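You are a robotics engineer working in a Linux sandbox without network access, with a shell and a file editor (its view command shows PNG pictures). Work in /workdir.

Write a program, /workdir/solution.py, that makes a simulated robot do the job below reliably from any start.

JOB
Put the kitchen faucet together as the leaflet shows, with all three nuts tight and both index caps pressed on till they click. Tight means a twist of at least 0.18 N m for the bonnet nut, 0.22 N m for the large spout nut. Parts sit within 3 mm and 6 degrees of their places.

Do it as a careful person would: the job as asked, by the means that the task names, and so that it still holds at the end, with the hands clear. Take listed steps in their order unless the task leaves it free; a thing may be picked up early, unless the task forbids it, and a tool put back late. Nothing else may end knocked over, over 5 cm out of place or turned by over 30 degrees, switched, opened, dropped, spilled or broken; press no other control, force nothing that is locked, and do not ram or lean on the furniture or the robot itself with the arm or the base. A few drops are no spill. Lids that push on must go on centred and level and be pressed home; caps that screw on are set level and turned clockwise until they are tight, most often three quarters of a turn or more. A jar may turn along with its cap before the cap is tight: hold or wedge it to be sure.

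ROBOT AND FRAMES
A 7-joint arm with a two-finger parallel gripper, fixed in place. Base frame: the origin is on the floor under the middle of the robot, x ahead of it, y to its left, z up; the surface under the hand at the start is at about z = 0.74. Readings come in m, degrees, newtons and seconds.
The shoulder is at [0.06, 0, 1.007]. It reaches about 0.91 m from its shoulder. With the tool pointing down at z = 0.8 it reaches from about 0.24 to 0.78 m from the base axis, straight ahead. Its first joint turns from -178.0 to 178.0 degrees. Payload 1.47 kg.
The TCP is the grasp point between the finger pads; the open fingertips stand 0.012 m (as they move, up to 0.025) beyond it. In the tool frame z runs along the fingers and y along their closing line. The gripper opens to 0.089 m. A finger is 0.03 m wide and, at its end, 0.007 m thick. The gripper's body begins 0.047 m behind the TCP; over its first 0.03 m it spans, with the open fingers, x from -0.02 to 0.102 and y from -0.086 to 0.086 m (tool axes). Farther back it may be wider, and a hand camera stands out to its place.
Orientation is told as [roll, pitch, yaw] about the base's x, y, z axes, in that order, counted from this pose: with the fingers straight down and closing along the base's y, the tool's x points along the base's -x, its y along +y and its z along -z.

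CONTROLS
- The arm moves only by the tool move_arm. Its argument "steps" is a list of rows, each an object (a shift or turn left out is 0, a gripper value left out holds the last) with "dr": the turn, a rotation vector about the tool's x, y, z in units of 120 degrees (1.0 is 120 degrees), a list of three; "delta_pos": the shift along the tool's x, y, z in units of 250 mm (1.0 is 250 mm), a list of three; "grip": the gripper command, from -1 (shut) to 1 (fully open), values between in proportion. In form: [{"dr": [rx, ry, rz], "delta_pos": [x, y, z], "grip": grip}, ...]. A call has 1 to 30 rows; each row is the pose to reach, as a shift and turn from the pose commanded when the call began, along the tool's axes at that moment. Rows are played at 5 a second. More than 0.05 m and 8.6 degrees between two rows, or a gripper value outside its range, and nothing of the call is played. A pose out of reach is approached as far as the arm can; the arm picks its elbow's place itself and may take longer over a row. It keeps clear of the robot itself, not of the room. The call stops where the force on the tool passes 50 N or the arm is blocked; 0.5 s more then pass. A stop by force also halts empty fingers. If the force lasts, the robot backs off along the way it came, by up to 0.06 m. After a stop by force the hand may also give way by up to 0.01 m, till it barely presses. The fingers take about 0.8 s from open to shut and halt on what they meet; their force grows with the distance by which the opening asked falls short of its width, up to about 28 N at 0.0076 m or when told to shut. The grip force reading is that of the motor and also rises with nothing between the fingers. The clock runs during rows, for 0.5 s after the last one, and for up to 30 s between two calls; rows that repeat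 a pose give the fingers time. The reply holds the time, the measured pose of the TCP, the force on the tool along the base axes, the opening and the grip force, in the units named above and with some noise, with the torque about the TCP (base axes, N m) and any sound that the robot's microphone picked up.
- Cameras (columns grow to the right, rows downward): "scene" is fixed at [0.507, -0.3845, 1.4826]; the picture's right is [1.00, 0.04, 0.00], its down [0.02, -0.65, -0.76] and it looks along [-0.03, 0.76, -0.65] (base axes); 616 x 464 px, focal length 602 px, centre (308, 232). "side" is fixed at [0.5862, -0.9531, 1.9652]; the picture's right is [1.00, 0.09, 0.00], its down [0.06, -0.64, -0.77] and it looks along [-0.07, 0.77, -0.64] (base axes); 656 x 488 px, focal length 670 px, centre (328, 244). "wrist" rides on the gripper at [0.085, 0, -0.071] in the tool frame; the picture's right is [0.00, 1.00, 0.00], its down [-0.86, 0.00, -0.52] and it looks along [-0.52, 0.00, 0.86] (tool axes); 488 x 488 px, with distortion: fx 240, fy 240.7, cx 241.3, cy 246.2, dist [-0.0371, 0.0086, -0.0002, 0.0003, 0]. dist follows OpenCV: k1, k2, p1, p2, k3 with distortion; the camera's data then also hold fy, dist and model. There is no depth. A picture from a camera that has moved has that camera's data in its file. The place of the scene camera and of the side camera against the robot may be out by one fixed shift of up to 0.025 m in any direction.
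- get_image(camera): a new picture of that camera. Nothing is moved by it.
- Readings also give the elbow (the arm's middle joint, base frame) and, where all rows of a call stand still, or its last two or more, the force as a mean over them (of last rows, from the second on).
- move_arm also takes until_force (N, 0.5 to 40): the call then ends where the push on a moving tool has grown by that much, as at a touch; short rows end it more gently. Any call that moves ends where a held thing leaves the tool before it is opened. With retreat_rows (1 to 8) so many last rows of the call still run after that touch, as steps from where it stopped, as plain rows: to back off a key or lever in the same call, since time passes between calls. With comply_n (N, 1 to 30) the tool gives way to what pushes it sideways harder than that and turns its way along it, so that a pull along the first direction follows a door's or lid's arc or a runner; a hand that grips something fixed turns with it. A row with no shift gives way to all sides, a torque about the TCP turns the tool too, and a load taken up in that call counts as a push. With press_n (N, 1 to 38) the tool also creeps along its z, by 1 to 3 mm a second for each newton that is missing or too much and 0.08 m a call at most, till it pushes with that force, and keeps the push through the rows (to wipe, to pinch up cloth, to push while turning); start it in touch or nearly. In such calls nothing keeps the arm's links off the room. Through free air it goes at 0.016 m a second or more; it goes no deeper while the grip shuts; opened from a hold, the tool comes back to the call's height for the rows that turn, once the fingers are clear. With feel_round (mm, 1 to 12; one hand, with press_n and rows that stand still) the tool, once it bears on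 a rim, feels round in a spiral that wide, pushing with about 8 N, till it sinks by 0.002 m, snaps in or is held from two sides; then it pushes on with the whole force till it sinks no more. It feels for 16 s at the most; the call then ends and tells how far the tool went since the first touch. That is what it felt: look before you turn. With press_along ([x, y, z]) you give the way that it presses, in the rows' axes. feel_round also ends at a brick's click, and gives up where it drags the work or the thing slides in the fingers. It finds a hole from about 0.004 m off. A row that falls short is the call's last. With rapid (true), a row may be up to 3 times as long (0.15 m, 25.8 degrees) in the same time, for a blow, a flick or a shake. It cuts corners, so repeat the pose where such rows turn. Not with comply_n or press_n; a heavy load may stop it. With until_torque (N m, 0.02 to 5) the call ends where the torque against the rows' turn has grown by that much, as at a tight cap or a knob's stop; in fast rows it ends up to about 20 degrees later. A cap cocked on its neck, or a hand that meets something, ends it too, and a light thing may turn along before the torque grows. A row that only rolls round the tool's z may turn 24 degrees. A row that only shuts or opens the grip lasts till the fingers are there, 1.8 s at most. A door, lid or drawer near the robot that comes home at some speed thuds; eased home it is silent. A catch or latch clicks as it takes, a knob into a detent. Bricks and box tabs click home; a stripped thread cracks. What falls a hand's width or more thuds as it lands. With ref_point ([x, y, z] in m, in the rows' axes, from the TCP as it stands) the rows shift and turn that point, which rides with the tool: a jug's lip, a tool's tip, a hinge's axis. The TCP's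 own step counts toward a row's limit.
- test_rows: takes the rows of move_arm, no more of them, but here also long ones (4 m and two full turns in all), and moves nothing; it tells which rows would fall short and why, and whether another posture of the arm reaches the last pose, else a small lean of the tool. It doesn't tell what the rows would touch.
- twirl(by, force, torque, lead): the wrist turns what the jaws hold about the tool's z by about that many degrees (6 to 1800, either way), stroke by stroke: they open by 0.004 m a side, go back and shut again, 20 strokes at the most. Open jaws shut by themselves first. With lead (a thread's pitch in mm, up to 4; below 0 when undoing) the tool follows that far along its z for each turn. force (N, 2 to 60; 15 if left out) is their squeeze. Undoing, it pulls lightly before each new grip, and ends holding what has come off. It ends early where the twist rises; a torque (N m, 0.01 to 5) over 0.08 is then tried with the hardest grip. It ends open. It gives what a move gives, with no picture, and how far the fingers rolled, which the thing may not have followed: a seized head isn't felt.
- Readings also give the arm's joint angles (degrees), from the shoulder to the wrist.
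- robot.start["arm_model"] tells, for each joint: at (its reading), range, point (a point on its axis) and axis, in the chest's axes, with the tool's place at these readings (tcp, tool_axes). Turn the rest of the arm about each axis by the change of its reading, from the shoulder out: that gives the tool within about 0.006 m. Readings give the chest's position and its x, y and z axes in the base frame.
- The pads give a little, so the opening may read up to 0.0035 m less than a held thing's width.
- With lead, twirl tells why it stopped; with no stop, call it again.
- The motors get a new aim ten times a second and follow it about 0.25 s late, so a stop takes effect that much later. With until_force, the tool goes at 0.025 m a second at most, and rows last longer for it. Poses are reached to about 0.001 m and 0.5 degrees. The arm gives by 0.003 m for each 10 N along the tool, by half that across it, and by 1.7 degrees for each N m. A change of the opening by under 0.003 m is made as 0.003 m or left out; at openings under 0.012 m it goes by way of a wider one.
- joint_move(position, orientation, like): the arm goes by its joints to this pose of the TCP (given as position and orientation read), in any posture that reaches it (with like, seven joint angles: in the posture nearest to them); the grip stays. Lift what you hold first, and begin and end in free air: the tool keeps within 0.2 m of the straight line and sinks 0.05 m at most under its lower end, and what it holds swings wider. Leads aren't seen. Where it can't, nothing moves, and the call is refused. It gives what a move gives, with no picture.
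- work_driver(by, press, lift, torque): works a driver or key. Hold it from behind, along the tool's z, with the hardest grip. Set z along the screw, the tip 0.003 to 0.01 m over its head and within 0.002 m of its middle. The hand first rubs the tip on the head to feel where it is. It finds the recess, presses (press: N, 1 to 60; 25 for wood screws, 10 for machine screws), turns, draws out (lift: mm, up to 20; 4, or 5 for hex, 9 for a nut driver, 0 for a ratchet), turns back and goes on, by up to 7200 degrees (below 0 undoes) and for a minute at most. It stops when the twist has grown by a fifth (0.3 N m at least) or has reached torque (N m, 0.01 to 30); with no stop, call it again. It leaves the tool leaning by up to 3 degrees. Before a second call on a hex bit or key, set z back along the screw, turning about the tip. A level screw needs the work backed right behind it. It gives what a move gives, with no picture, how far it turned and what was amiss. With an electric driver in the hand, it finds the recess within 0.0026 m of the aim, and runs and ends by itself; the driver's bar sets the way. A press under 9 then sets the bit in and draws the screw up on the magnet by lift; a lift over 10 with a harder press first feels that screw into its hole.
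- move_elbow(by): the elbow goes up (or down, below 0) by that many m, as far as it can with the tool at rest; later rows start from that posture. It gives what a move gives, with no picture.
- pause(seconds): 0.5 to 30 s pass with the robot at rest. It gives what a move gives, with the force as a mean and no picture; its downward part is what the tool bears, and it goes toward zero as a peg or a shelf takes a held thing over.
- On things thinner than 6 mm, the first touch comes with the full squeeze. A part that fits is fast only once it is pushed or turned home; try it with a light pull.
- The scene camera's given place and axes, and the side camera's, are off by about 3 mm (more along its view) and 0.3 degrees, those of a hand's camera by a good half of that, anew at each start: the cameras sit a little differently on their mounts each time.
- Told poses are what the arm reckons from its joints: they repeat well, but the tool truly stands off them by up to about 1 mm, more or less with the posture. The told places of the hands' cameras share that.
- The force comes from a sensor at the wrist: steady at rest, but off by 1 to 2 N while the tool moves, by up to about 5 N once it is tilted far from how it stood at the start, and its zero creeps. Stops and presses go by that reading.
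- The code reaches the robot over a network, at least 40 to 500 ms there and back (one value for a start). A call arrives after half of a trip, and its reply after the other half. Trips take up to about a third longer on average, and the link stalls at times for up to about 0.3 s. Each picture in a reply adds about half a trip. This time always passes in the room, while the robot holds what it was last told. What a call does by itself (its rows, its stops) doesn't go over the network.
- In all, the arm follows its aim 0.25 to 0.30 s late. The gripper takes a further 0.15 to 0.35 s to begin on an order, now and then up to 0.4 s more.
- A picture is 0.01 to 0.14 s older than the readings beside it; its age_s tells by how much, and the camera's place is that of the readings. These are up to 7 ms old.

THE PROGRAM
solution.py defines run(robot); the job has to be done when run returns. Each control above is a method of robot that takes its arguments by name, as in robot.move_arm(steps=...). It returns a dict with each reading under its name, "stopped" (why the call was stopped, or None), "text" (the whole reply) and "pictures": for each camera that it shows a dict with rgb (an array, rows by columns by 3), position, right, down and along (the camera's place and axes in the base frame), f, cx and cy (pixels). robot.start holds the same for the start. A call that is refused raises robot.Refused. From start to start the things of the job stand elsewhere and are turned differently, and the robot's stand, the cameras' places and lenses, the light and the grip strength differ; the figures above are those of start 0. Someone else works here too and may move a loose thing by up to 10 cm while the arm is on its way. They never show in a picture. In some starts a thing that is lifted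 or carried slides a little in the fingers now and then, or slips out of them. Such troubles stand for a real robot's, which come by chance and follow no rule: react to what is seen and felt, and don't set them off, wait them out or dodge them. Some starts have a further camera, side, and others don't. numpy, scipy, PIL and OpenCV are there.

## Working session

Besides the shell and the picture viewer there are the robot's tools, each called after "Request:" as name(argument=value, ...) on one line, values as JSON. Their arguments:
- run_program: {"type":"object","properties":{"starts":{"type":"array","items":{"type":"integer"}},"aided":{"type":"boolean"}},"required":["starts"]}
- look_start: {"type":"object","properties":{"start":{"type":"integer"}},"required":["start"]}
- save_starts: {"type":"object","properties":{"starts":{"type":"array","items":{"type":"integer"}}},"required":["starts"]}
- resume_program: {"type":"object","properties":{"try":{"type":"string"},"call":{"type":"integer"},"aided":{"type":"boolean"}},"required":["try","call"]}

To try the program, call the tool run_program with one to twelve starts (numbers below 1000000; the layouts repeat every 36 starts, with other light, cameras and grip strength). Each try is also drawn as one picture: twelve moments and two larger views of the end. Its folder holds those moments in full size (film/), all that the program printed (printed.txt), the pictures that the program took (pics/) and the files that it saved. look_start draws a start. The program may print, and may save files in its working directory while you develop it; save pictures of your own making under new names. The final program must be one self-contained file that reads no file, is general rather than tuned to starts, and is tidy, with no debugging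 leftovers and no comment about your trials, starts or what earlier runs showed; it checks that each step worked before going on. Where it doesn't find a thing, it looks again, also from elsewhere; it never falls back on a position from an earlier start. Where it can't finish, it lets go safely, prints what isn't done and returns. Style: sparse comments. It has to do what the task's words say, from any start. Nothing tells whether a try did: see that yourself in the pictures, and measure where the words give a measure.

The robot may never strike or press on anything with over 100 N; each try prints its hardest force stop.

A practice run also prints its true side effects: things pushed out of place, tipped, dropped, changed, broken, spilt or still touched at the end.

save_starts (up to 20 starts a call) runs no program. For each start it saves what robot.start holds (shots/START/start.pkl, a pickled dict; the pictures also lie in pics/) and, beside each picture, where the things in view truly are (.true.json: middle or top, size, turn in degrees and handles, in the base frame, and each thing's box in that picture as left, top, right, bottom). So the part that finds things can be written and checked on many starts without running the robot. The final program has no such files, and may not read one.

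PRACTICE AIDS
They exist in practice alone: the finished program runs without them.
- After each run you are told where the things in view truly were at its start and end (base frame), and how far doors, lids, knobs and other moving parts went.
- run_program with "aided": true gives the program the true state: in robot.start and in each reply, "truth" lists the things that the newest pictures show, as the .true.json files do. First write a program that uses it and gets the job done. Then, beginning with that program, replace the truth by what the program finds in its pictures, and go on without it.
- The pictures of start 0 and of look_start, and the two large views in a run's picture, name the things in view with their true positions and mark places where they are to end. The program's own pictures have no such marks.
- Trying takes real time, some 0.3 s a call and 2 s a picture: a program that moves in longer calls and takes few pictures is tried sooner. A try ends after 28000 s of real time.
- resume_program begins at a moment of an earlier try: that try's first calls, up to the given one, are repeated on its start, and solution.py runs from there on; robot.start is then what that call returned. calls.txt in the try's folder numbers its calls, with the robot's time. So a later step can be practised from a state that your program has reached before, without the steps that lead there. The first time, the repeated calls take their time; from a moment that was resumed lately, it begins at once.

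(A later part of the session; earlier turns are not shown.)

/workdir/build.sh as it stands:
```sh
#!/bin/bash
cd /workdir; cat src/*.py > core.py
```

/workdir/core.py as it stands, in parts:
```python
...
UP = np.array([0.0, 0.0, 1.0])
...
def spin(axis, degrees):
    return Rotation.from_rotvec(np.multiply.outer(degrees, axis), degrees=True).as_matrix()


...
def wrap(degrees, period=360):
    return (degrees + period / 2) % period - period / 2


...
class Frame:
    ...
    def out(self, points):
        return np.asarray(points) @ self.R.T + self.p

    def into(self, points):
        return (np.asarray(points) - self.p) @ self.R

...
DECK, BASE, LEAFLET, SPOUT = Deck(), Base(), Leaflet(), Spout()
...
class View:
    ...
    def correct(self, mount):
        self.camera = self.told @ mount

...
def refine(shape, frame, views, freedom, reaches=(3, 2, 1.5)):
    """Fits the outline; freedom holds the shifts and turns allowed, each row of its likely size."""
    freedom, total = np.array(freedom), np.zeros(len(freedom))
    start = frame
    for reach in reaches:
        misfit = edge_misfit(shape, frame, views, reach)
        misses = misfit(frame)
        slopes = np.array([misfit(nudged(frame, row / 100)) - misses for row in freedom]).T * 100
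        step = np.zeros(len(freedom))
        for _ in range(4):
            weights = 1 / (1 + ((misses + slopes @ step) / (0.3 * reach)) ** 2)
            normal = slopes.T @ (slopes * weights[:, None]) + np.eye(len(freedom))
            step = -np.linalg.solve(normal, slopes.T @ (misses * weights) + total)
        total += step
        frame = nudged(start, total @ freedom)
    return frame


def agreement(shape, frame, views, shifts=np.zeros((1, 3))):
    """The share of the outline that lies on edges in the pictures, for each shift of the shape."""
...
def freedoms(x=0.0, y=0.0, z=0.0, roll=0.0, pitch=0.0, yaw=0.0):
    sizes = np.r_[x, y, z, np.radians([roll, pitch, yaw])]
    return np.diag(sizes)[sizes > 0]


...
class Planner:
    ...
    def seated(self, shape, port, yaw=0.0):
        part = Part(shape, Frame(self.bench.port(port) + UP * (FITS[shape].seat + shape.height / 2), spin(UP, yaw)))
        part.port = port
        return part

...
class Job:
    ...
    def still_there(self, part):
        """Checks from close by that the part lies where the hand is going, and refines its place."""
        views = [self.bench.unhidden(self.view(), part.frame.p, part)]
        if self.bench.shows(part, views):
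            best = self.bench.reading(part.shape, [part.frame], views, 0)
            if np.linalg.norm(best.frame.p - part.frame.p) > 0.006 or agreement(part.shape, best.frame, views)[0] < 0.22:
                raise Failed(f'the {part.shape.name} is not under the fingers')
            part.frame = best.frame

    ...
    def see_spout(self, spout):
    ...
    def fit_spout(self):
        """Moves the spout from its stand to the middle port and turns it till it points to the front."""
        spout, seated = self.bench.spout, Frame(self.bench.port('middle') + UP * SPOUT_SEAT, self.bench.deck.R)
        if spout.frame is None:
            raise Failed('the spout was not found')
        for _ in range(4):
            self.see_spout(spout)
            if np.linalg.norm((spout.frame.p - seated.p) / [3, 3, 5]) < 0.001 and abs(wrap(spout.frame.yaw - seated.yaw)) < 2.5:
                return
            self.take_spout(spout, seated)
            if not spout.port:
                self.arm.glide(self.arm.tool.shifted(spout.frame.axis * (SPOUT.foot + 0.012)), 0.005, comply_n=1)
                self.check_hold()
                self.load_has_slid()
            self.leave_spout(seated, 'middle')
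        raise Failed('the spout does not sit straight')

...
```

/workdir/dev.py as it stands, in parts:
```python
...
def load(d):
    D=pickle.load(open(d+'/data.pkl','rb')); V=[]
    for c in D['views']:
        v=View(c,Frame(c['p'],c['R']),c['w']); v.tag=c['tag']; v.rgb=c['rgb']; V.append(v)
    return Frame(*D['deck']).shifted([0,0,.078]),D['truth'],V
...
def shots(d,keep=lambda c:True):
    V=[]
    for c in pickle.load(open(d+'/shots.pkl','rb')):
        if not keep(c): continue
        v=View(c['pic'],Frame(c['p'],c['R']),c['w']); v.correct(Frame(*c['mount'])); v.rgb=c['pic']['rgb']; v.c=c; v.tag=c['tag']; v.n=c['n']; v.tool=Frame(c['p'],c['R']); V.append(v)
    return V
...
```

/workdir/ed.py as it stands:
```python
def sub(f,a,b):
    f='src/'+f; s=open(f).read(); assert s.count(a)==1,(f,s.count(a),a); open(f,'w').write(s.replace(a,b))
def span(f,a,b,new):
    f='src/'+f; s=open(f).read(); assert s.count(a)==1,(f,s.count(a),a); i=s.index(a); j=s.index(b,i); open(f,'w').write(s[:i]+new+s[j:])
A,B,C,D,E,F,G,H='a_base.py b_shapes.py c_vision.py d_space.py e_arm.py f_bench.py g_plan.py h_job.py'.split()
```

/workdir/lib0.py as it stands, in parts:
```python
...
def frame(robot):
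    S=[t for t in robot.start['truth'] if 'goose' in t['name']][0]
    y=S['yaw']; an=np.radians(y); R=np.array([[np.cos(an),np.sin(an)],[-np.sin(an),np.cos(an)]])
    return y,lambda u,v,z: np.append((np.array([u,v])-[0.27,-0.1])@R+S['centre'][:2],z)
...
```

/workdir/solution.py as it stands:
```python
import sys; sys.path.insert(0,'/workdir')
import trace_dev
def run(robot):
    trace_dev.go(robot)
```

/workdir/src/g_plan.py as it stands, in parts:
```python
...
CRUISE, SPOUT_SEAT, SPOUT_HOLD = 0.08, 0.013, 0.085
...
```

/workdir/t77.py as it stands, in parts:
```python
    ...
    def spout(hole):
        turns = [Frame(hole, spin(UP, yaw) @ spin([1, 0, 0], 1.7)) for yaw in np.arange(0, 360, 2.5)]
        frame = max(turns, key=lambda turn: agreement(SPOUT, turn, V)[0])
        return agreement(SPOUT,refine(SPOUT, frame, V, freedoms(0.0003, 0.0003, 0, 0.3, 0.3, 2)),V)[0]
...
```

View /workdir/runs/035_start242/film.png

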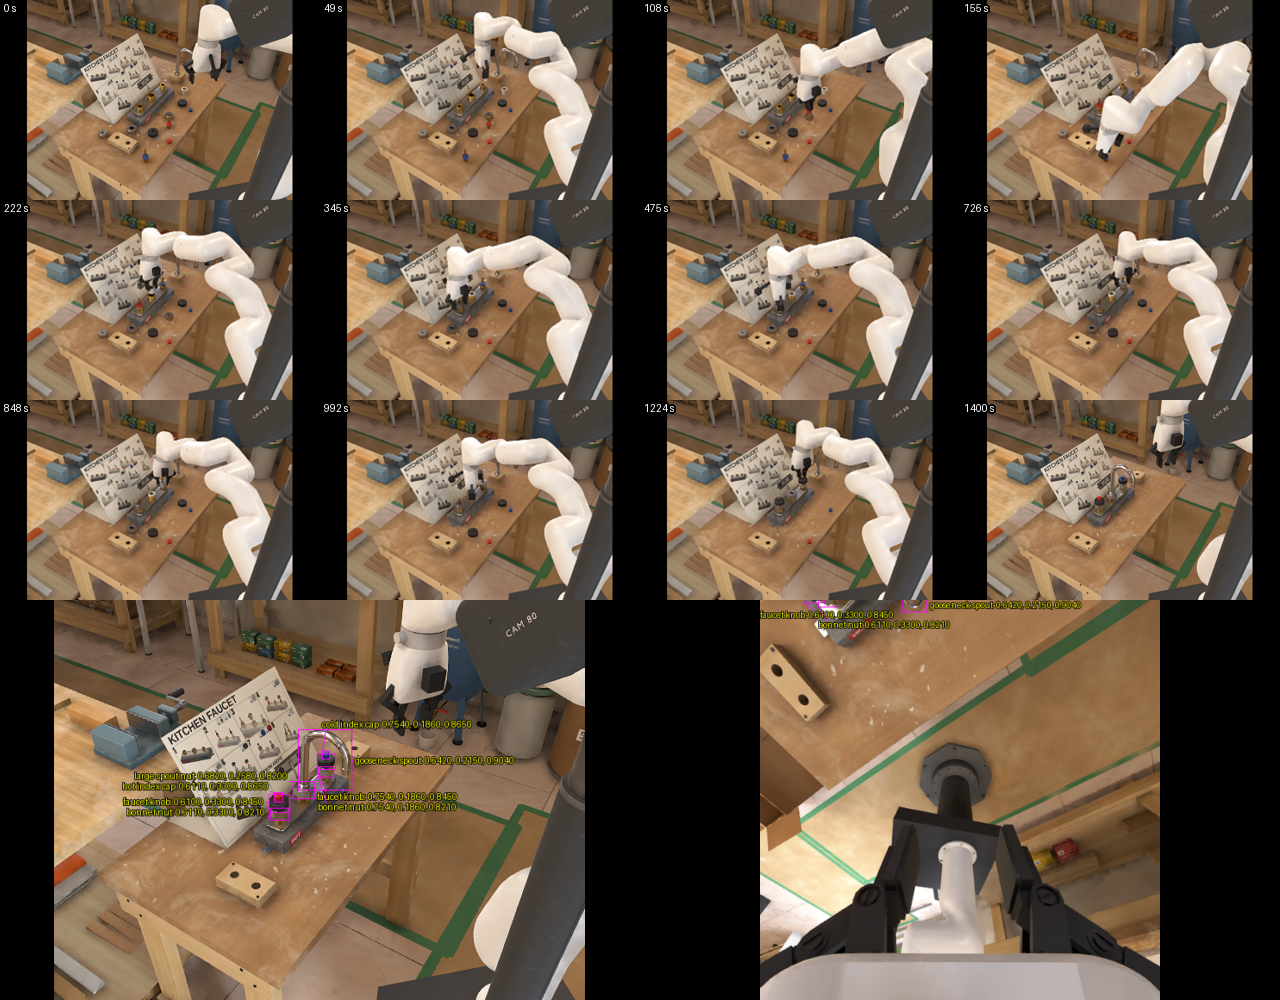

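```bash
cd /workdir && cat > t81.py <<'E'
from dev import *
for d in sorted(glob.glob('runs/03[45]_*')):
    S=[c for c in pickle.load(open(d+'/shots.pkl','rb')) if 'see_spout' in c['tag']]
    deck=Frame(*S[-1]['deck']); out=[]
    for k in range(0,len(S),2):
        V=[]
        for c in S[k:k+2]:
            v=View(c['pic'],Frame(c['p'],c['R']),c['w']); v.correct(Frame(*c['mount'])); V.append(v)
        t=[t for t in S[k+1]['truth'] if 'goose' in t['name']][0]
        c=deck.into(t['centre'])*1e3
        f=deck@Frame([0,0,SPOUT_SEAT] if k else [.28,.015,-.04],spin([1,0,0],2.5))
        fits=[refine(SPOUT,f@Frame([0,0,0],spin(UP,y)),V,freedoms(0.0005, 0.0005, 0.002, 1, 1, 5), (6, 4, 3, 2)) for y in (0,-5,5)]
        f=max(fits,key=lambda f:agreement(SPOUT,f,V)[0]); m=deck.into(f.out([0,-.054,.075]))*1e3
        out.append('yaw %d/%.1f x %.1f/%.1f y %.1f/%.1f'%(round(wrap(t['yaw']-deck.yaw)),wrap(f.yaw-deck.yaw),c[0]-280*(k==0),m[0]-280*(k==0),c[1],m[1]))
    print(d[-3:],' | '.join(out),flush=True)
E
python t81.py; grep -n "def spout_hold" -A22 src/g_plan.py
```

```text
226 yaw 0/0.1 x 0.5/-0.4 y -40.1/-41.4 | yaw -1/-0.7 x -0.9/-0.2 y -58.7/-59.2
227 yaw 0/0.1 x -0.6/0.3 y -40.1/-41.3 | yaw 0/0.9 x -1.3/0.8 y -57.8/-58.4
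228 yaw 0/0.2 x 3.1/2.4 y -42.7/-41.0 | yaw 4/4.2 x 5.2/4.7 y -60.5/-58.9 | yaw -1/-0.5 x -0.5/-0.7 y -60.5/-58.9
229 yaw 0/0.2 x 0.1/-0.1 y -42.0/-40.9 | yaw 2/2.1 x 1.5/2.3 y -60.6/-58.5
230 yaw 0/0.0 x 0.9/0.2 y -42.3/-41.0 | yaw -5/-4.4 x -4.8/-4.5 y -59.5/-57.7 | yaw 1/0.9 x 0.9/0.4 y -59.5/-58.0
231 yaw 0/0.1 x 1.1/-0.1 y -41.7/-41.4 | yaw 5/5.2 x 7.4/5.5 y -59.3/-58.4 | yaw 0/0.8 x 1.8/0.4 y -59.3/-58.8
232 yaw 0/0.0 x -0.4/0.4 y -39.6/-41.8 | yaw -1/-1.0 x -1.8/-0.5 y -57.8/-58.2
233 yaw 0/0.4 x -0.1/0.4 y -39.7/-41.0 | yaw 6/6.7 x 6.2/6.7 y -57.4/-57.8 | yaw 1/1.0 x 2.0/1.5 y -57.4/-58.2
234 yaw 0/0.5 x -0.5/0.1 y -42.4/-41.3 | yaw 2/2.3 x 0.8/2.2 y -59.2/-58.5
235 yaw 0/0.4 x -0.1/0.3 y -42.5/-41.4 | yaw 1/1.0 x 1.3/2.3 y -59.5/-58.2
236 yaw 0/0.6 x 0.7/0.4 y -42.0/-40.8 | yaw 3/3.7 x 4.2/4.4 y -59.6/-58.0 | yaw 0/0.3 x 0.7/0.5 y -58.9/-57.7
237 yaw 0/0.2 x -0.2/-0.1 y -39.6/-41.2 | yaw 2/1.6 x 1.8/2.2 y -56.6/-58.1
238 yaw 0/0.3 x 1.4/0.6 y -43.3/-41.2 | yaw -2/-1.7 x -1.6/-1.8 y -60.9/-58.8
239 yaw 0/0.2 x 0.5/-0.0 y -43.5/-41.1 | yaw 2/2.4 x 3.3/2.7 y -60.4/-58.6
240 yaw 0/0.4 x 0.9/0.6 y -40.0/-40.7 | yaw -1/-0.7 x 0.2/-0.7 y -57.8/-58.0
241 yaw 0/-0.0 x -0.3/0.4 y -41.9/-41.1 | yaw 0/0.7 x -0.3/0.6 y -60.3/-58.5
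242 yaw 0/0.3 x 1.3/0.3 y -42.5/-41.2 | yaw 2/2.2 x 3.4/2.2 y -59.9/-58.4
243 yaw 0/0.3 x 0.9/0.3 y -43.1/-40.8 | yaw 2/2.3 x 3.8/3.2 y -60.3/-58.3
244 yaw 0/0.1 x -0.9/0.0 y -41.9/-41.2 | yaw 4/4.7 x 2.7/4.5 y -59.7/-58.4 | yaw 0/-0.1 x -2.3/-0.6 y -60.4/-58.4
245 yaw 0/0.1 x 0.9/-0.2 y -41.7/-41.2 | yaw 0/0.2 x 1.6/0.6 y -59.2/-59.2
246 yaw 0/0.1 x -0.5/0.0 y -42.1/-41.1 | yaw 2/2.5 x 0.2/1.5 y -59.9/-58.3
247 yaw 0/-0.0 x 1.0/-0.2 y -42.3/-41.5 | yaw 7/7.0 x 7.3/6.6 y -59.7/-58.7 | yaw 0/0.4 x 0.3/0.3 y -59.7/-58.5
248 yaw 0/0.3 x -1.8/-0.7 y -41.8/-41.4 | yaw -4/-3.4 x -4.8/-3.9 y -60.0/-58.7 | yaw 0/-0.2 x -1.8/-0.6 y -60.0/-58.8
251 yaw 0/0.3 x 0.5/-0.4 y -38.6/-41.6 | yaw 4/4.5 x 4.8/4.9 y -55.7/-58.3 | yaw 0/0.6 x 0.5/0.7 y -57.1/-59.0
307:    def spout_hold(self, spout, seated):
308-        """The tool's place on the riser, in the spout's frame, that is free both where the spout is and where it goes."""
309-        others, itself, best = self.space(0.05, [spout]), Space(SPOUT.solids(spout.frame), 0.05), (np.inf, None)
310-        for tilt, azimuth in itertools.product(range(35, 81, 5), range(0, 360, 10)):
311-            axes = hand_axes(azimuth, tilt)
312-            hold = Frame(UP * SPOUT_HOLD - axes[:, 2] * (tip_reach(0.02) - 0.017), axes)
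313-            poses = [pose_near(frame @ hold) for frame in (spout.frame, seated)]
314-            backs = [moved(pose, -0.075 * tool_at(pose).axis) for pose in poses]
315-            stations = np.array(poses + backs + [moved(pose, UP * 0.06) for pose in poses])
316-            gap = others.clearance(stations).min()
317-            if gap > 0.004:
318-                gap = min(gap, itself.least(poses[0], backs[0]))
319-                cost = abs(tilt - 60) / 40 + squeeze(gap) + strain(stations).max()
320-                if gap > 0.004 and cost < best[0]:
321-                    best = cost, hold
322-        if best[1] is None:
323-            raise Failed('the spout cannot be gripped')
324-        return best[1]
```

```bash
cd /workdir && cat > /tmp/e92.py <<'E'
from ed import *
sub(H,"""        for _ in range(4):
            self.see_spout(spout)
""","""        for allowed in (1.5, 1.5, 1.5, 2.5, 4):
            self.see_spout(spout)
""")
sub(H,"abs(wrap(spout.frame.yaw - seated.yaw)) < 2.5:","abs(wrap(spout.frame.yaw - seated.yaw)) < allowed:")
sub(H,"""            if np.linalg.norm(best.frame.p - part.frame.p) > 0.006 or agreement(part.shape, best.frame, views)[0] < 0.22:
""","""            faint = agreement(part.shape, best.frame, views)[0] < (0.22 if self.misses < 5 else 0.12)
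            if faint or np.linalg.norm(best.frame.p - part.frame.p) > 0.006:
""")
E
PYTHONPATH=/workdir python /tmp/e92.py; ./build.sh; rm -rf tmp/src_bak_4; cp -r src tmp/src_bak_4
python - <<'E'
import ast,re,collections
s=open('/workdir/core.py').read(); t=ast.parse(s)
names=collections.Counter(re.findall(r'[A-Za-z_]\w*',s))
for n in ast.walk(t):
    if isinstance(n,(ast.FunctionDef,ast.ClassDef)) and names[n.name]<2: print('unused def',n.name)
    if isinstance(n,ast.Name) and isinstance(n.ctx,ast.Store) and names[n.id]<2: print('unused var',n.id,n.lineno)
    if isinstance(n,ast.Attribute) and isinstance(n.ctx,ast.Store) and names[n.attr]<2: print('unused attr',n.attr,n.lineno)
    if isinstance(n,ast.alias) and names[(n.asname or n.name).split('.')[-1]]<2: print('unused import',n.name)
print(len(s.splitlines()),max(map(len,s.splitlines())))
print([l.strip() for l in s.splitlines() if '#' in l and '-----' not in l])
print([l.strip() for l in s.splitlines() if 'print(' in l or 'open(' in l or 'truth' in l])
E
cat src/a_base.py
```

```text
unused def __matmul__
1948 143
['# outline(eye) gives the edges seen from a point, as points and steps along them.', '# A hand pose for planning is (x, y, z, azimuth, tilt); the closing line stays level.', '# A load that has slid down in the fingers bottoms out early.', '# It may have dropped right onto its port; the next step feels for it there.']
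["print(f'Trouble: {trouble}.')", "print('Not done: ' + ', '.join(f'{shape.name} ({port})' for shape, port in self.todo))"]
"""Assembles the kitchen faucet: cartridges, bushing, nuts, knobs, caps, spout."""
import copy
import functools
import itertools

import cv2
import numpy as np
from scipy.ndimage import map_coordinates, maximum_filter
from scipy.optimize import least_squares
from scipy.spatial.transform import Rotation

UP = np.array([0.0, 0.0, 1.0])
TOOL_AT_ZERO = np.diag([-1.0, 1.0, -1.0])
SHOULDER = np.array([0.06, 0.0, 1.007])
EYE = np.array([0.085, 0.0, -0.0713])
OPEN = 0.089


class Failed(Exception):
    """A step didn't work; it may be tried again."""


def unit(v):
    return v / np.linalg.norm(v, axis=-1, keepdims=True)


def spin(axis, degrees):
    return Rotation.from_rotvec(np.multiply.outer(degrees, axis), degrees=True).as_matrix()


def heading(v):
    return np.degrees(np.arctan2(v[..., 1], v[..., 0]))


def wrap(degrees, period=360):
    return (degrees + period / 2) % period - period / 2


def lean(axis):
    return np.degrees(np.arccos(np.clip(axis[2], -1, 1)))


def ring(radius, z=0.0, n=36):
    a = np.arange(n) * 2 * np.pi / n
    return np.c_[radius * np.cos(a), radius * np.sin(a), np.full(n, z)]


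def hand_axes(azimuth, tilt):
    """Tool axes with the camera toward the azimuth and the fingers tilted the same way."""
    return spin(UP, azimuth) @ np.diag([1.0, -1.0, -1.0]) @ spin([0, 1, 0], tilt)


def tip_reach(width):
    """How far the fingertips stand beyond the TCP."""
    return np.sqrt(0.055 ** 2 - (width / 2 - 0.009) ** 2) - 0.030


class Frame:
    def __init__(self, p, R=np.eye(3)):
        self.p, self.R = np.array(p, float), np.array(R, float)

    def out(self, points):
        return np.asarray(points) @ self.R.T + self.p

    def into(self, points):
        return (np.asarray(points) - self.p) @ self.R

    def __matmul__(self, other):
        return Frame(self.out(other.p), self.R @ other.R)

    def inverse(self):
        return Frame(-self.p @ self.R, self.R.T)

    def shifted(self, by):
        return Frame(self.p + by, self.R)

    def turned(self, rotation, about):
        return Frame(about + rotation @ (self.p - about), rotation @ self.R)

    @property
    def axis(self):
        return self.R[:, 2]

    @property
    def yaw(self):
        return heading(self.R[:, 0])
```

```bash
cd /workdir && sed -n 1,306p src/g_plan.py
```

```text
# ---------------------------------------------------------------- choosing grasps

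class Fit:
    """How a part is held and where it goes.

    hold and lowest: heights over its lower end of the gripped spot and of the lowest the fingers may come;
    entry and seat: heights of its lower end over the port's top; probe: the opening for pressing on its top.
    """

    def __init__(self, width, hold, lowest, entry, seat, push, probe=None):
        self.width, self.hold, self.lowest = width, hold, lowest
        self.entry, self.seat, self.push, self.probe = entry, seat, push, probe


CARTRIDGE_FIT = Fit(0.008, hold=0.055, lowest=0.038, entry=0.0, seat=-0.024, push=26, probe=0.0)
CAP_FIT = Fit(0.019, hold=0.008, lowest=0.002, entry=0.050, seat=0.040, push=8, probe=0.0)
FITS = {HOT_CARTRIDGE: CARTRIDGE_FIT, COLD_CARTRIDGE: CARTRIDGE_FIT, HOT_CAP: CAP_FIT, COLD_CAP: CAP_FIT,
        BUSHING: Fit(0.0335, hold=0.0275, lowest=0.0232, entry=0.0, seat=-0.022, push=16, probe=0.019),
        BONNET_NUT: Fit(0.037, hold=0.012, lowest=0.0025, entry=0.050, seat=-0.004, push=8),
        LARGE_NUT: Fit(0.045, hold=0.011, lowest=0.0025, entry=0.010, seat=-0.004, push=8),
        KNOB: Fit(0.046, hold=0.012, lowest=0.0025, entry=0.050, seat=0.015, push=10, probe=0.02)}
STEPS = [(HOT_CARTRIDGE, 'hot'), (COLD_CARTRIDGE, 'cold'), (BUSHING, 'middle'), (BONNET_NUT, 'hot'),
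         (BONNET_NUT, 'cold'), (LARGE_NUT, 'middle'), (KNOB, 'hot'), (KNOB, 'cold'), (HOT_CAP, 'hot'),
         (COLD_CAP, 'cold'), (SPOUT, 'middle')]
CRUISE, SPOUT_SEAT, SPOUT_HOLD = 0.08, 0.013, 0.085


@functools.lru_cache(None)
def pad_spot(*limits, aside=0.0):
    """The best spot on the pad (across, from the tip) for a point; each limit is a tilt and the room under the point."""
    across, depth = np.meshgrid(np.arange(-0.012, 0.0121, 0.0005), np.arange(0.0025, 0.0161, 0.0005))
    worth = np.minimum(depth, 0.015 - np.abs(across)) + 0.1 * (depth - np.abs(across))
    worth[across * aside < aside ** 2 - 1e-9] = -1
    for tilt, room in limits:
        sin, cos = np.sin(np.radians(tilt)), np.cos(np.radians(tilt))
        worth[0.015 * abs(sin) + across * sin + depth * cos > room + 1e-6] = -1
    best = worth.argmax()
    return (across.flat[best], depth.flat[best]) if worth.flat[best] > 0 else None


def holding(point, azimuth, tilt, width, spot):
    """The hand pose that has the point at that spot between the pads."""
    return pose_of(point - hand_axes(azimuth, tilt) @ [spot[0], 0, tip_reach(width) - spot[1]], azimuth, tilt)


def slant(axis, azimuth):
    """The tilt of a hand at that azimuth whose fingers point down along the axis."""
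    return np.degrees(np.arctan2(-axis @ spin(UP, azimuth)[:, 0], axis[2]))


def upright_tilt(in_hand):
    """The tilt of the hand at which a held part stands upright."""
    return np.degrees(np.arctan2(in_hand.axis[0], -in_hand.axis[2]))


def strain(poses):
    """The cost of a wrist that is swung far round or an arm that is nearly straight."""
    poses = np.atleast_2d(poses)
    swing = np.abs(poses[:, 3] - heading(poses[:, :3] - SHOULDER))
    return swing / 200 + np.maximum(swing - 130, 0) / 60 + np.maximum(elbow_and_wrist(poses)[2] - 0.632, 0) * 60


def gripped(tool, frame):
    """A part's frame in the hand, once the fingers have centred it and laid its axis along the pads."""
    seen = tool.inverse() @ frame
    if abs(seen.axis[1]) > 0.7:
        return Frame(seen.p * [1, 0, 1], seen.R)
    level = Rotation.align_vectors([unit(seen.axis * [1, 0, 1])], [seen.axis])[0].as_matrix()
    return Frame(seen.p * [1, 0, 1], level @ seen.R)


def load_of(shape, in_hand):
    balls = shape.balls()
    return np.c_[in_hand.out(balls[:, :3]), balls[:, 3]]


def squeeze(gap):
    """The cost of a narrow gap."""
    return np.interp(gap, (-0.003, 0.001, 0.002, 0.004, 0.007, 0.012), (14, 5, 2.7, 1.3, 0.45, 0))


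def way_out(space, pose, rise):
    """The clearer way up from a pose, straight or back along the fingers: its gap and its end."""
    fingers, rise = tool_at(pose).axis, max(rise, 0.02)
    back = fingers * [1, 1, 0] / max(-fingers[2], 0.4)
    ends = [moved(pose, (UP - back * share) * rise) for share in (0, 0.4, 1)]
    gaps = [min(space.least(pose, end), space.clearance(end)[0] - 0.002) - 0.0005 * k for k, end in enumerate(ends)]
    return max(gaps), ends[int(np.argmax(gaps))]


class Aim:
    """What a grasp is for: to seat a part on a port, to set it down at a slant, or to move it by its two ends."""

    def __init__(self, part, port=None, slant=0.0, endwise=False):
        self.part, self.port, self.slant, self.endwise = part, port, slant, endwise
        shape = part.shape
        self.least = self.most = self.width = FITS[shape].width
        if endwise:
            self.least = shape.height
            self.most = self.width = np.ptp(part.frame.out(shape.rims[:, :3]) @ unit(part.frame.axis * [1, 1, 0]))
        elif shape.hexagon:
            self.most = 2 * shape.radius
            self.width = self.most if part.lying else self.least
        elif shape is BUSHING and part.way == INVERTED:
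            self.least = self.most = self.width = 2 * shape.radii[0]


def aims_for(part, port):
    """What may be done with a part, the most useful first. A squat part left at a slant topples the rest of the way."""
    side = part.shape.side_lean
    if part.way == UPRIGHT:
        return [Aim(part, port)] * bool(port) + [Aim(part)]
    if part.way == INVERTED:
        return [Aim(part, slant=share * (180 - side)) for share in (1, 0.85, 0.73, 0)]
    return [Aim(part, slant=slant) for slant in ((0, 31, side) if side == 90 else (0, side))] + [Aim(part, endwise=True)]


class Grasp:
    def __init__(self, aim, pose, above, opening, final_tilt, gap, cost):
        self.aim, self.pose, self.above, self.opening = aim, pose, above, opening
        self.final_tilt, self.gap, self.cost = final_tilt, gap, cost


class Planner:
    def __init__(self, bench):
        self.bench = bench

    def space(self, width, without=(), load=None, floor=0.0):
        """Free space with a floor at some height over the table."""
        column = Solid(Frame(SHOULDER - 0.15 * UP), 0.1, 0.2)
        workbench = Solid(self.bench.deck @ Frame([0, TABLE[1] + 0.24, 0]), 1.0, 0.2, 0.26)
        return Space(self.bench.solids(without) + [column, workbench], width, load, self.bench.level + floor)

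    def space_at(self, port, width, without=()):
        """Free space without the port itself and what sits on it."""
        space = self.space(width, [part for part in self.bench.parts if part.port == port] + list(without))
        space.solids = [solid for solid in space.solids if solid.distance(self.bench.port(port)) > 0.003]
        return space

    def port_pose(self, part, in_hand, port):
        """The hand pose that seats a held part upright on a port, and its cost; None if there is none."""
        fit, tilt = FITS[part.shape], upright_tilt(in_hand)
        middle = self.bench.port(port) + UP * (fit.seat + part.shape.height / 2)
        poses = np.array([pose_of(middle - hand_axes(azimuth, tilt) @ in_hand.p, azimuth, tilt)
                          for azimuth in heading(middle - SHOULDER) + np.arange(-130, 131, 10)])
        space = self.space_at(port, fit.width + 0.02, [part])
        gaps = np.min([space.clearance(moved(poses, UP * lift)) for lift in (0, fit.entry - fit.seat + 0.015, 0.075)], axis=0)
        costs = np.where(gaps > 0.005, strain(poses) + np.maximum(0.02 - gaps, 0) * 50, np.inf)
        return (poses[costs.argmin()], costs.min()) if np.isfinite(costs.min()) else None

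    def resting_place(self, part, in_hand, tilt, width):
        """The hand pose that sets a held part down on a clear bit of the table, and its cost; None if there is none."""
        bench = self.bench
        ends = [bench.deck.into(frame.p)[0] for frame in bench.fixtures.values()]
        spots = bench.deck.out([(x, y, -DECK.height) for x in np.arange(min(ends), max(ends), 0.025) for y in (-0.11, -0.135, -0.16)])
        space = self.space(min(width + 0.024, OPEN), [part])
        room = np.min([solid.distance(spots) for solid in space.solids], axis=0)
        costs = 3 - np.minimum(room, 0.08) * 30 + np.abs(np.linalg.norm((spots - SHOULDER)[:, :2], axis=1) - 0.5) * 2
        R = hand_axes(0, tilt) @ in_hand.R
        poses, totals = [], []
        for k, swing in itertools.product(np.argsort(costs)[:8], range(-120, 121, 20)):
            azimuth = heading(spots[k] - SHOULDER) + swing
            poses.append(pose_of(spots[k] + UP * part.shape.drop(R) - hand_axes(azimuth, tilt) @ in_hand.p, azimuth, tilt))
            foot = abs(wrap(swing + heading(-R[:, 2])))
            totals.append(costs[k] + abs(swing) / 300 + (abs(R[2, 2]) < 0.6) * abs(foot - 70) / 40)
        poses = np.array(poses)
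        gaps = np.minimum(space.clearance(poses), space.clearance(moved(poses, UP * CRUISE)))
        totals = np.where(gaps > 0.012, totals, np.inf)
        return (poses[totals.argmin()], totals.min()) if np.isfinite(totals.min()) else None

    def options(self, aim, fine):
        """Hand poses on a part that serve the aim, each with the hand's tilt at the end and a cost."""
        part, shape, fit = aim.part, aim.part.shape, FITS[aim.part.shape]
        flip = -1 if part.way == INVERTED else 1
        axis, hold = flip * part.frame.axis, 0 if aim.endwise else fit.hold - shape.height / 2
        point = part.frame.p + axis * hold
        if part.lying:
            azimuths = [(heading(axis) + a + 90 * aim.endwise + skew, abs(skew) / 15)
                        for a in (0, 180) for skew in ((0, -8, 8) if fine else (0,))]
        elif shape.hexagon:
            azimuths = [(part.frame.yaw + a + skew, abs(skew) / 25)
                        for a in range(30, 390, 60) for skew in (range(-20, 21, 5) if fine else (0,))]
        else:
            azimuths = [(self.bench.deck.yaw + a, 0) for a in range(0, 360, (10, 4, 2)[fine])]
        tilts = {-42, -34, -25, -15, -6, 0, 10, 20, 30, 38, 45, 53, 61}.union(((), range(-10, 55, 5), range(-10, 55, 2))[fine])
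        asides = (0.0, 0.005, -0.005, 0.01, -0.01) if fine else (0.0,)
        under = shape.drop(part.frame.R) + hold * axis[2]
        at_rest = shape.drop(flip * spin([0, 1, 0], aim.slant)) + hold * np.cos(np.radians(aim.slant))
        beyond = fit.hold - fit.lowest if aim.port else 0.0165
        found = []
        for (azimuth, cost), tilt, aside, final_slant in itertools.product(azimuths, tilts, asides, {aim.slant, -aim.slant}):
            own = round(wrap(tilt - slant(axis, azimuth)))
            final = tilt if aim.endwise else wrap(own + final_slant)
            limits = [(tilt, round(under - 0.0025, 4))] + [(final, at_rest - 0.0025), (own, beyond)] * (not aim.endwise)
            spot = pad_spot(*limits, aside=aside) if -44 <= final <= 62 else None
            if spot and (aside == 0 or spot != pad_spot(*limits)):
                cost += (abs(tilt) + abs(final)) / 60 + 0.5 * (tilt < 0) + 60 * abs(aside) + abs(own) ** 3 / 4e5
                pose = holding(point, azimuth, tilt, aim.width, spot)
                found.append((pose, final, cost))
                if fine and shape is not BUSHING and part.way == UPRIGHT:
                    found.append((moved(pose, UP * 0.003), final, cost + 0.4))
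        return found

    def openings(self, aim, options, fine):
        """The free options, each with its cost, gap, hand pose, tilt at the end and opening, the best first.

        Off centre, one finger first slides the part away from whatever crowds it.
        """
        part, (poses, finals, costs) = aim.part, (np.array(column) for column in zip(*options))
        costs, found = costs + strain(poses), []
        shoves = (0.008, -0.008, 0.016, -0.016, 0.023, -0.023) if fine and (part.way != UPRIGHT or part.shape.height < 0.03) else ()
        ways = [(0.024, 0, 0), (0.011, 0, 0.3)] + [(0.011, aside, 0.9) for aside in shoves]
        for slack, aside, risk in ways + [(0.006, aside, risk + 0.8) for _, aside, risk in ways[1:] if fine]:
            opening = min(aim.width + slack + 2 * abs(aside), OPEN)
            trials = poses.copy()
            trials[:, :3] += hand_axes(poses[:, 3], poses[:, 4])[:, :, 1] * np.sign(aside) * (opening - aim.width - slack) / 2
            gaps = np.minimum(*(self.space(width, [part]).clearance(trials, 0.5) for width in (opening, aim.width)))
            for pose in self.bench.blocked:
                gaps -= 0.004 * (np.abs(trials - pose) < [0.006, 0.006, 0.006, 5, 5]).all(1)
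            found += [(costs[k] + risk, gaps[k], trials[k], finals[k], opening) for k in np.flatnonzero(gaps > -0.003)]
            best = np.argsort(costs - 400 * gaps)[:900]
            poses, finals, costs = poses[best], finals[best], costs[best]
        return sorted(found, key=lambda row: row[0] + squeeze(row[1]))[:400]

    def best_grasp(self, aim, fine):
        """The best free grasp with which the part can also be put where it is to go."""
        part, options, places, best = aim.part, self.options(aim, fine), {}, None
        for cost, gap, pose, final, opening in self.openings(aim, options, fine) if options else ():
            if best and cost + squeeze(gap) + min(found[1] for found in places.values() if found) >= best.cost:
                break
            in_hand = gripped(tool_at(pose), part.frame)
            if final not in places:
                places[final] = self.port_pose(part, in_hand, aim.port) if aim.port else self.resting_place(part, in_hand, final, aim.width)
            if places[final] is None:
                continue
            space = self.space(opening, [part])
            lowest = min(space.lowest(pose), part.frame.p[2] - part.shape.drop(part.frame.R))
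            way, above = way_out(space, pose, self.bench.level + CRUISE - lowest)
            carried = self.space(aim.width, [part], load_of(part.shape, in_hand), floor=-1)
            if way > -0.003 and carried.least(pose, above) > min(carried.clearance(pose)[0], way, 0.004) - 0.002:
                gap = min(gap, way + 0.002)
                if best is None or cost + squeeze(gap) + places[final][1] < best.cost:
                    best = Grasp(aim, pose, above, opening, final, gap, cost + squeeze(gap) + places[final][1])
        return best

    def grasp(self, part, port):
        """A grasp that takes the part to its port, or else sets it down better; None if there is none."""
        best = None
        for aim in aims_for(part, port):
            grasp = None
            for fine, needed in enumerate((1, 0.007, 0.001)):
                if grasp is None or grasp.gap < needed:
                    grasp = self.best_grasp(aim, fine) or grasp
            if grasp and (best is None or grasp.gap > best.gap + 0.0015):
                best = grasp
            if best and best.gap > 0.003:
                break
        return best

    def ease(self, part, port=None):
        grasp = self.grasp(part, port)
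        return grasp.gap if grasp else -0.005

    def with_parts(self, parts):
        bench = copy.copy(self.bench)
        bench.parts = parts
        return Planner(bench)

    def crowder(self, part, port):
        """A neighbour that had better be moved before the part is gripped, if there is one."""
        near = [other for other in self.bench.parts
                if other.loose and other is not part and np.linalg.norm(other.frame.p - part.frame.p) < 0.075]
        gap = self.ease(part, port) if near else np.inf
        if gap < 0.002 and self.with_parts([other for other in self.bench.parts if other not in near]).ease(part, port) > gap + 0.002:
            gains = [self.with_parts([each for each in self.bench.parts if each is not other]).ease(part, port) for other in near]
            return next((near[k] for k in np.argsort(gains)[::-1] if self.ease(near[k]) > gap + 0.001), None)

    def gets_shut_in(self, part):
        """Whether the steps before a part's own will leave it much harder to grip than it is now."""
        turn = max(k for k, (shape, _) in enumerate(STEPS) if shape is part.shape)
        later = [shape for shape, _ in STEPS[turn:]]
        future = [other for other in self.bench.parts if other.shape in later] + [self.seated(*step) for step in STEPS[:turn]]
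        then = self.with_parts(future).ease(part, STEPS[turn][1])
        return then < 0.004 and self.ease(part) > then + 0.002

    def seated(self, shape, port, yaw=0.0):
        part = Part(shape, Frame(self.bench.port(port) + UP * (FITS[shape].seat + shape.height / 2), spin(UP, yaw)))
        part.port = port
        return part

    def over_port(self, port, height, width, azimuths, spot, sweep=0):
        """The most upright hand pose on a port's axis that can also turn clockwise by the sweep."""
        point, space, best = self.bench.port(port) + UP * height, self.space_at(port, width), (np.inf, None)
        for tilt, azimuth in itertools.product((0, 8, 15, 22, 30, 40), azimuths):
            poses = np.array([holding(point, azimuth - turn, tilt, width, spot(tilt)) for turn in range(0, sweep + 1, 15)])
            cost = tilt / 10 + 2 * strain(poses).max()
            if cost < best[0]:
                gap = space.clearance(np.r_[poses, moved(poses, UP * 0.06)]).min()
                if gap > 0.004 and cost + squeeze(gap) < best[0]:
                    best = cost + squeeze(gap), poses[0]
        if best[1] is None:
            raise Failed(f'the {port} port is out of reach')
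        return best[1]
```

```bash
cd /workdir && cp solution.py wrapper_dev.py && cp core.py solution.py && cp core.py tmp/solution_v1.py && python -c "import solution"
```

```text
(no output)
```

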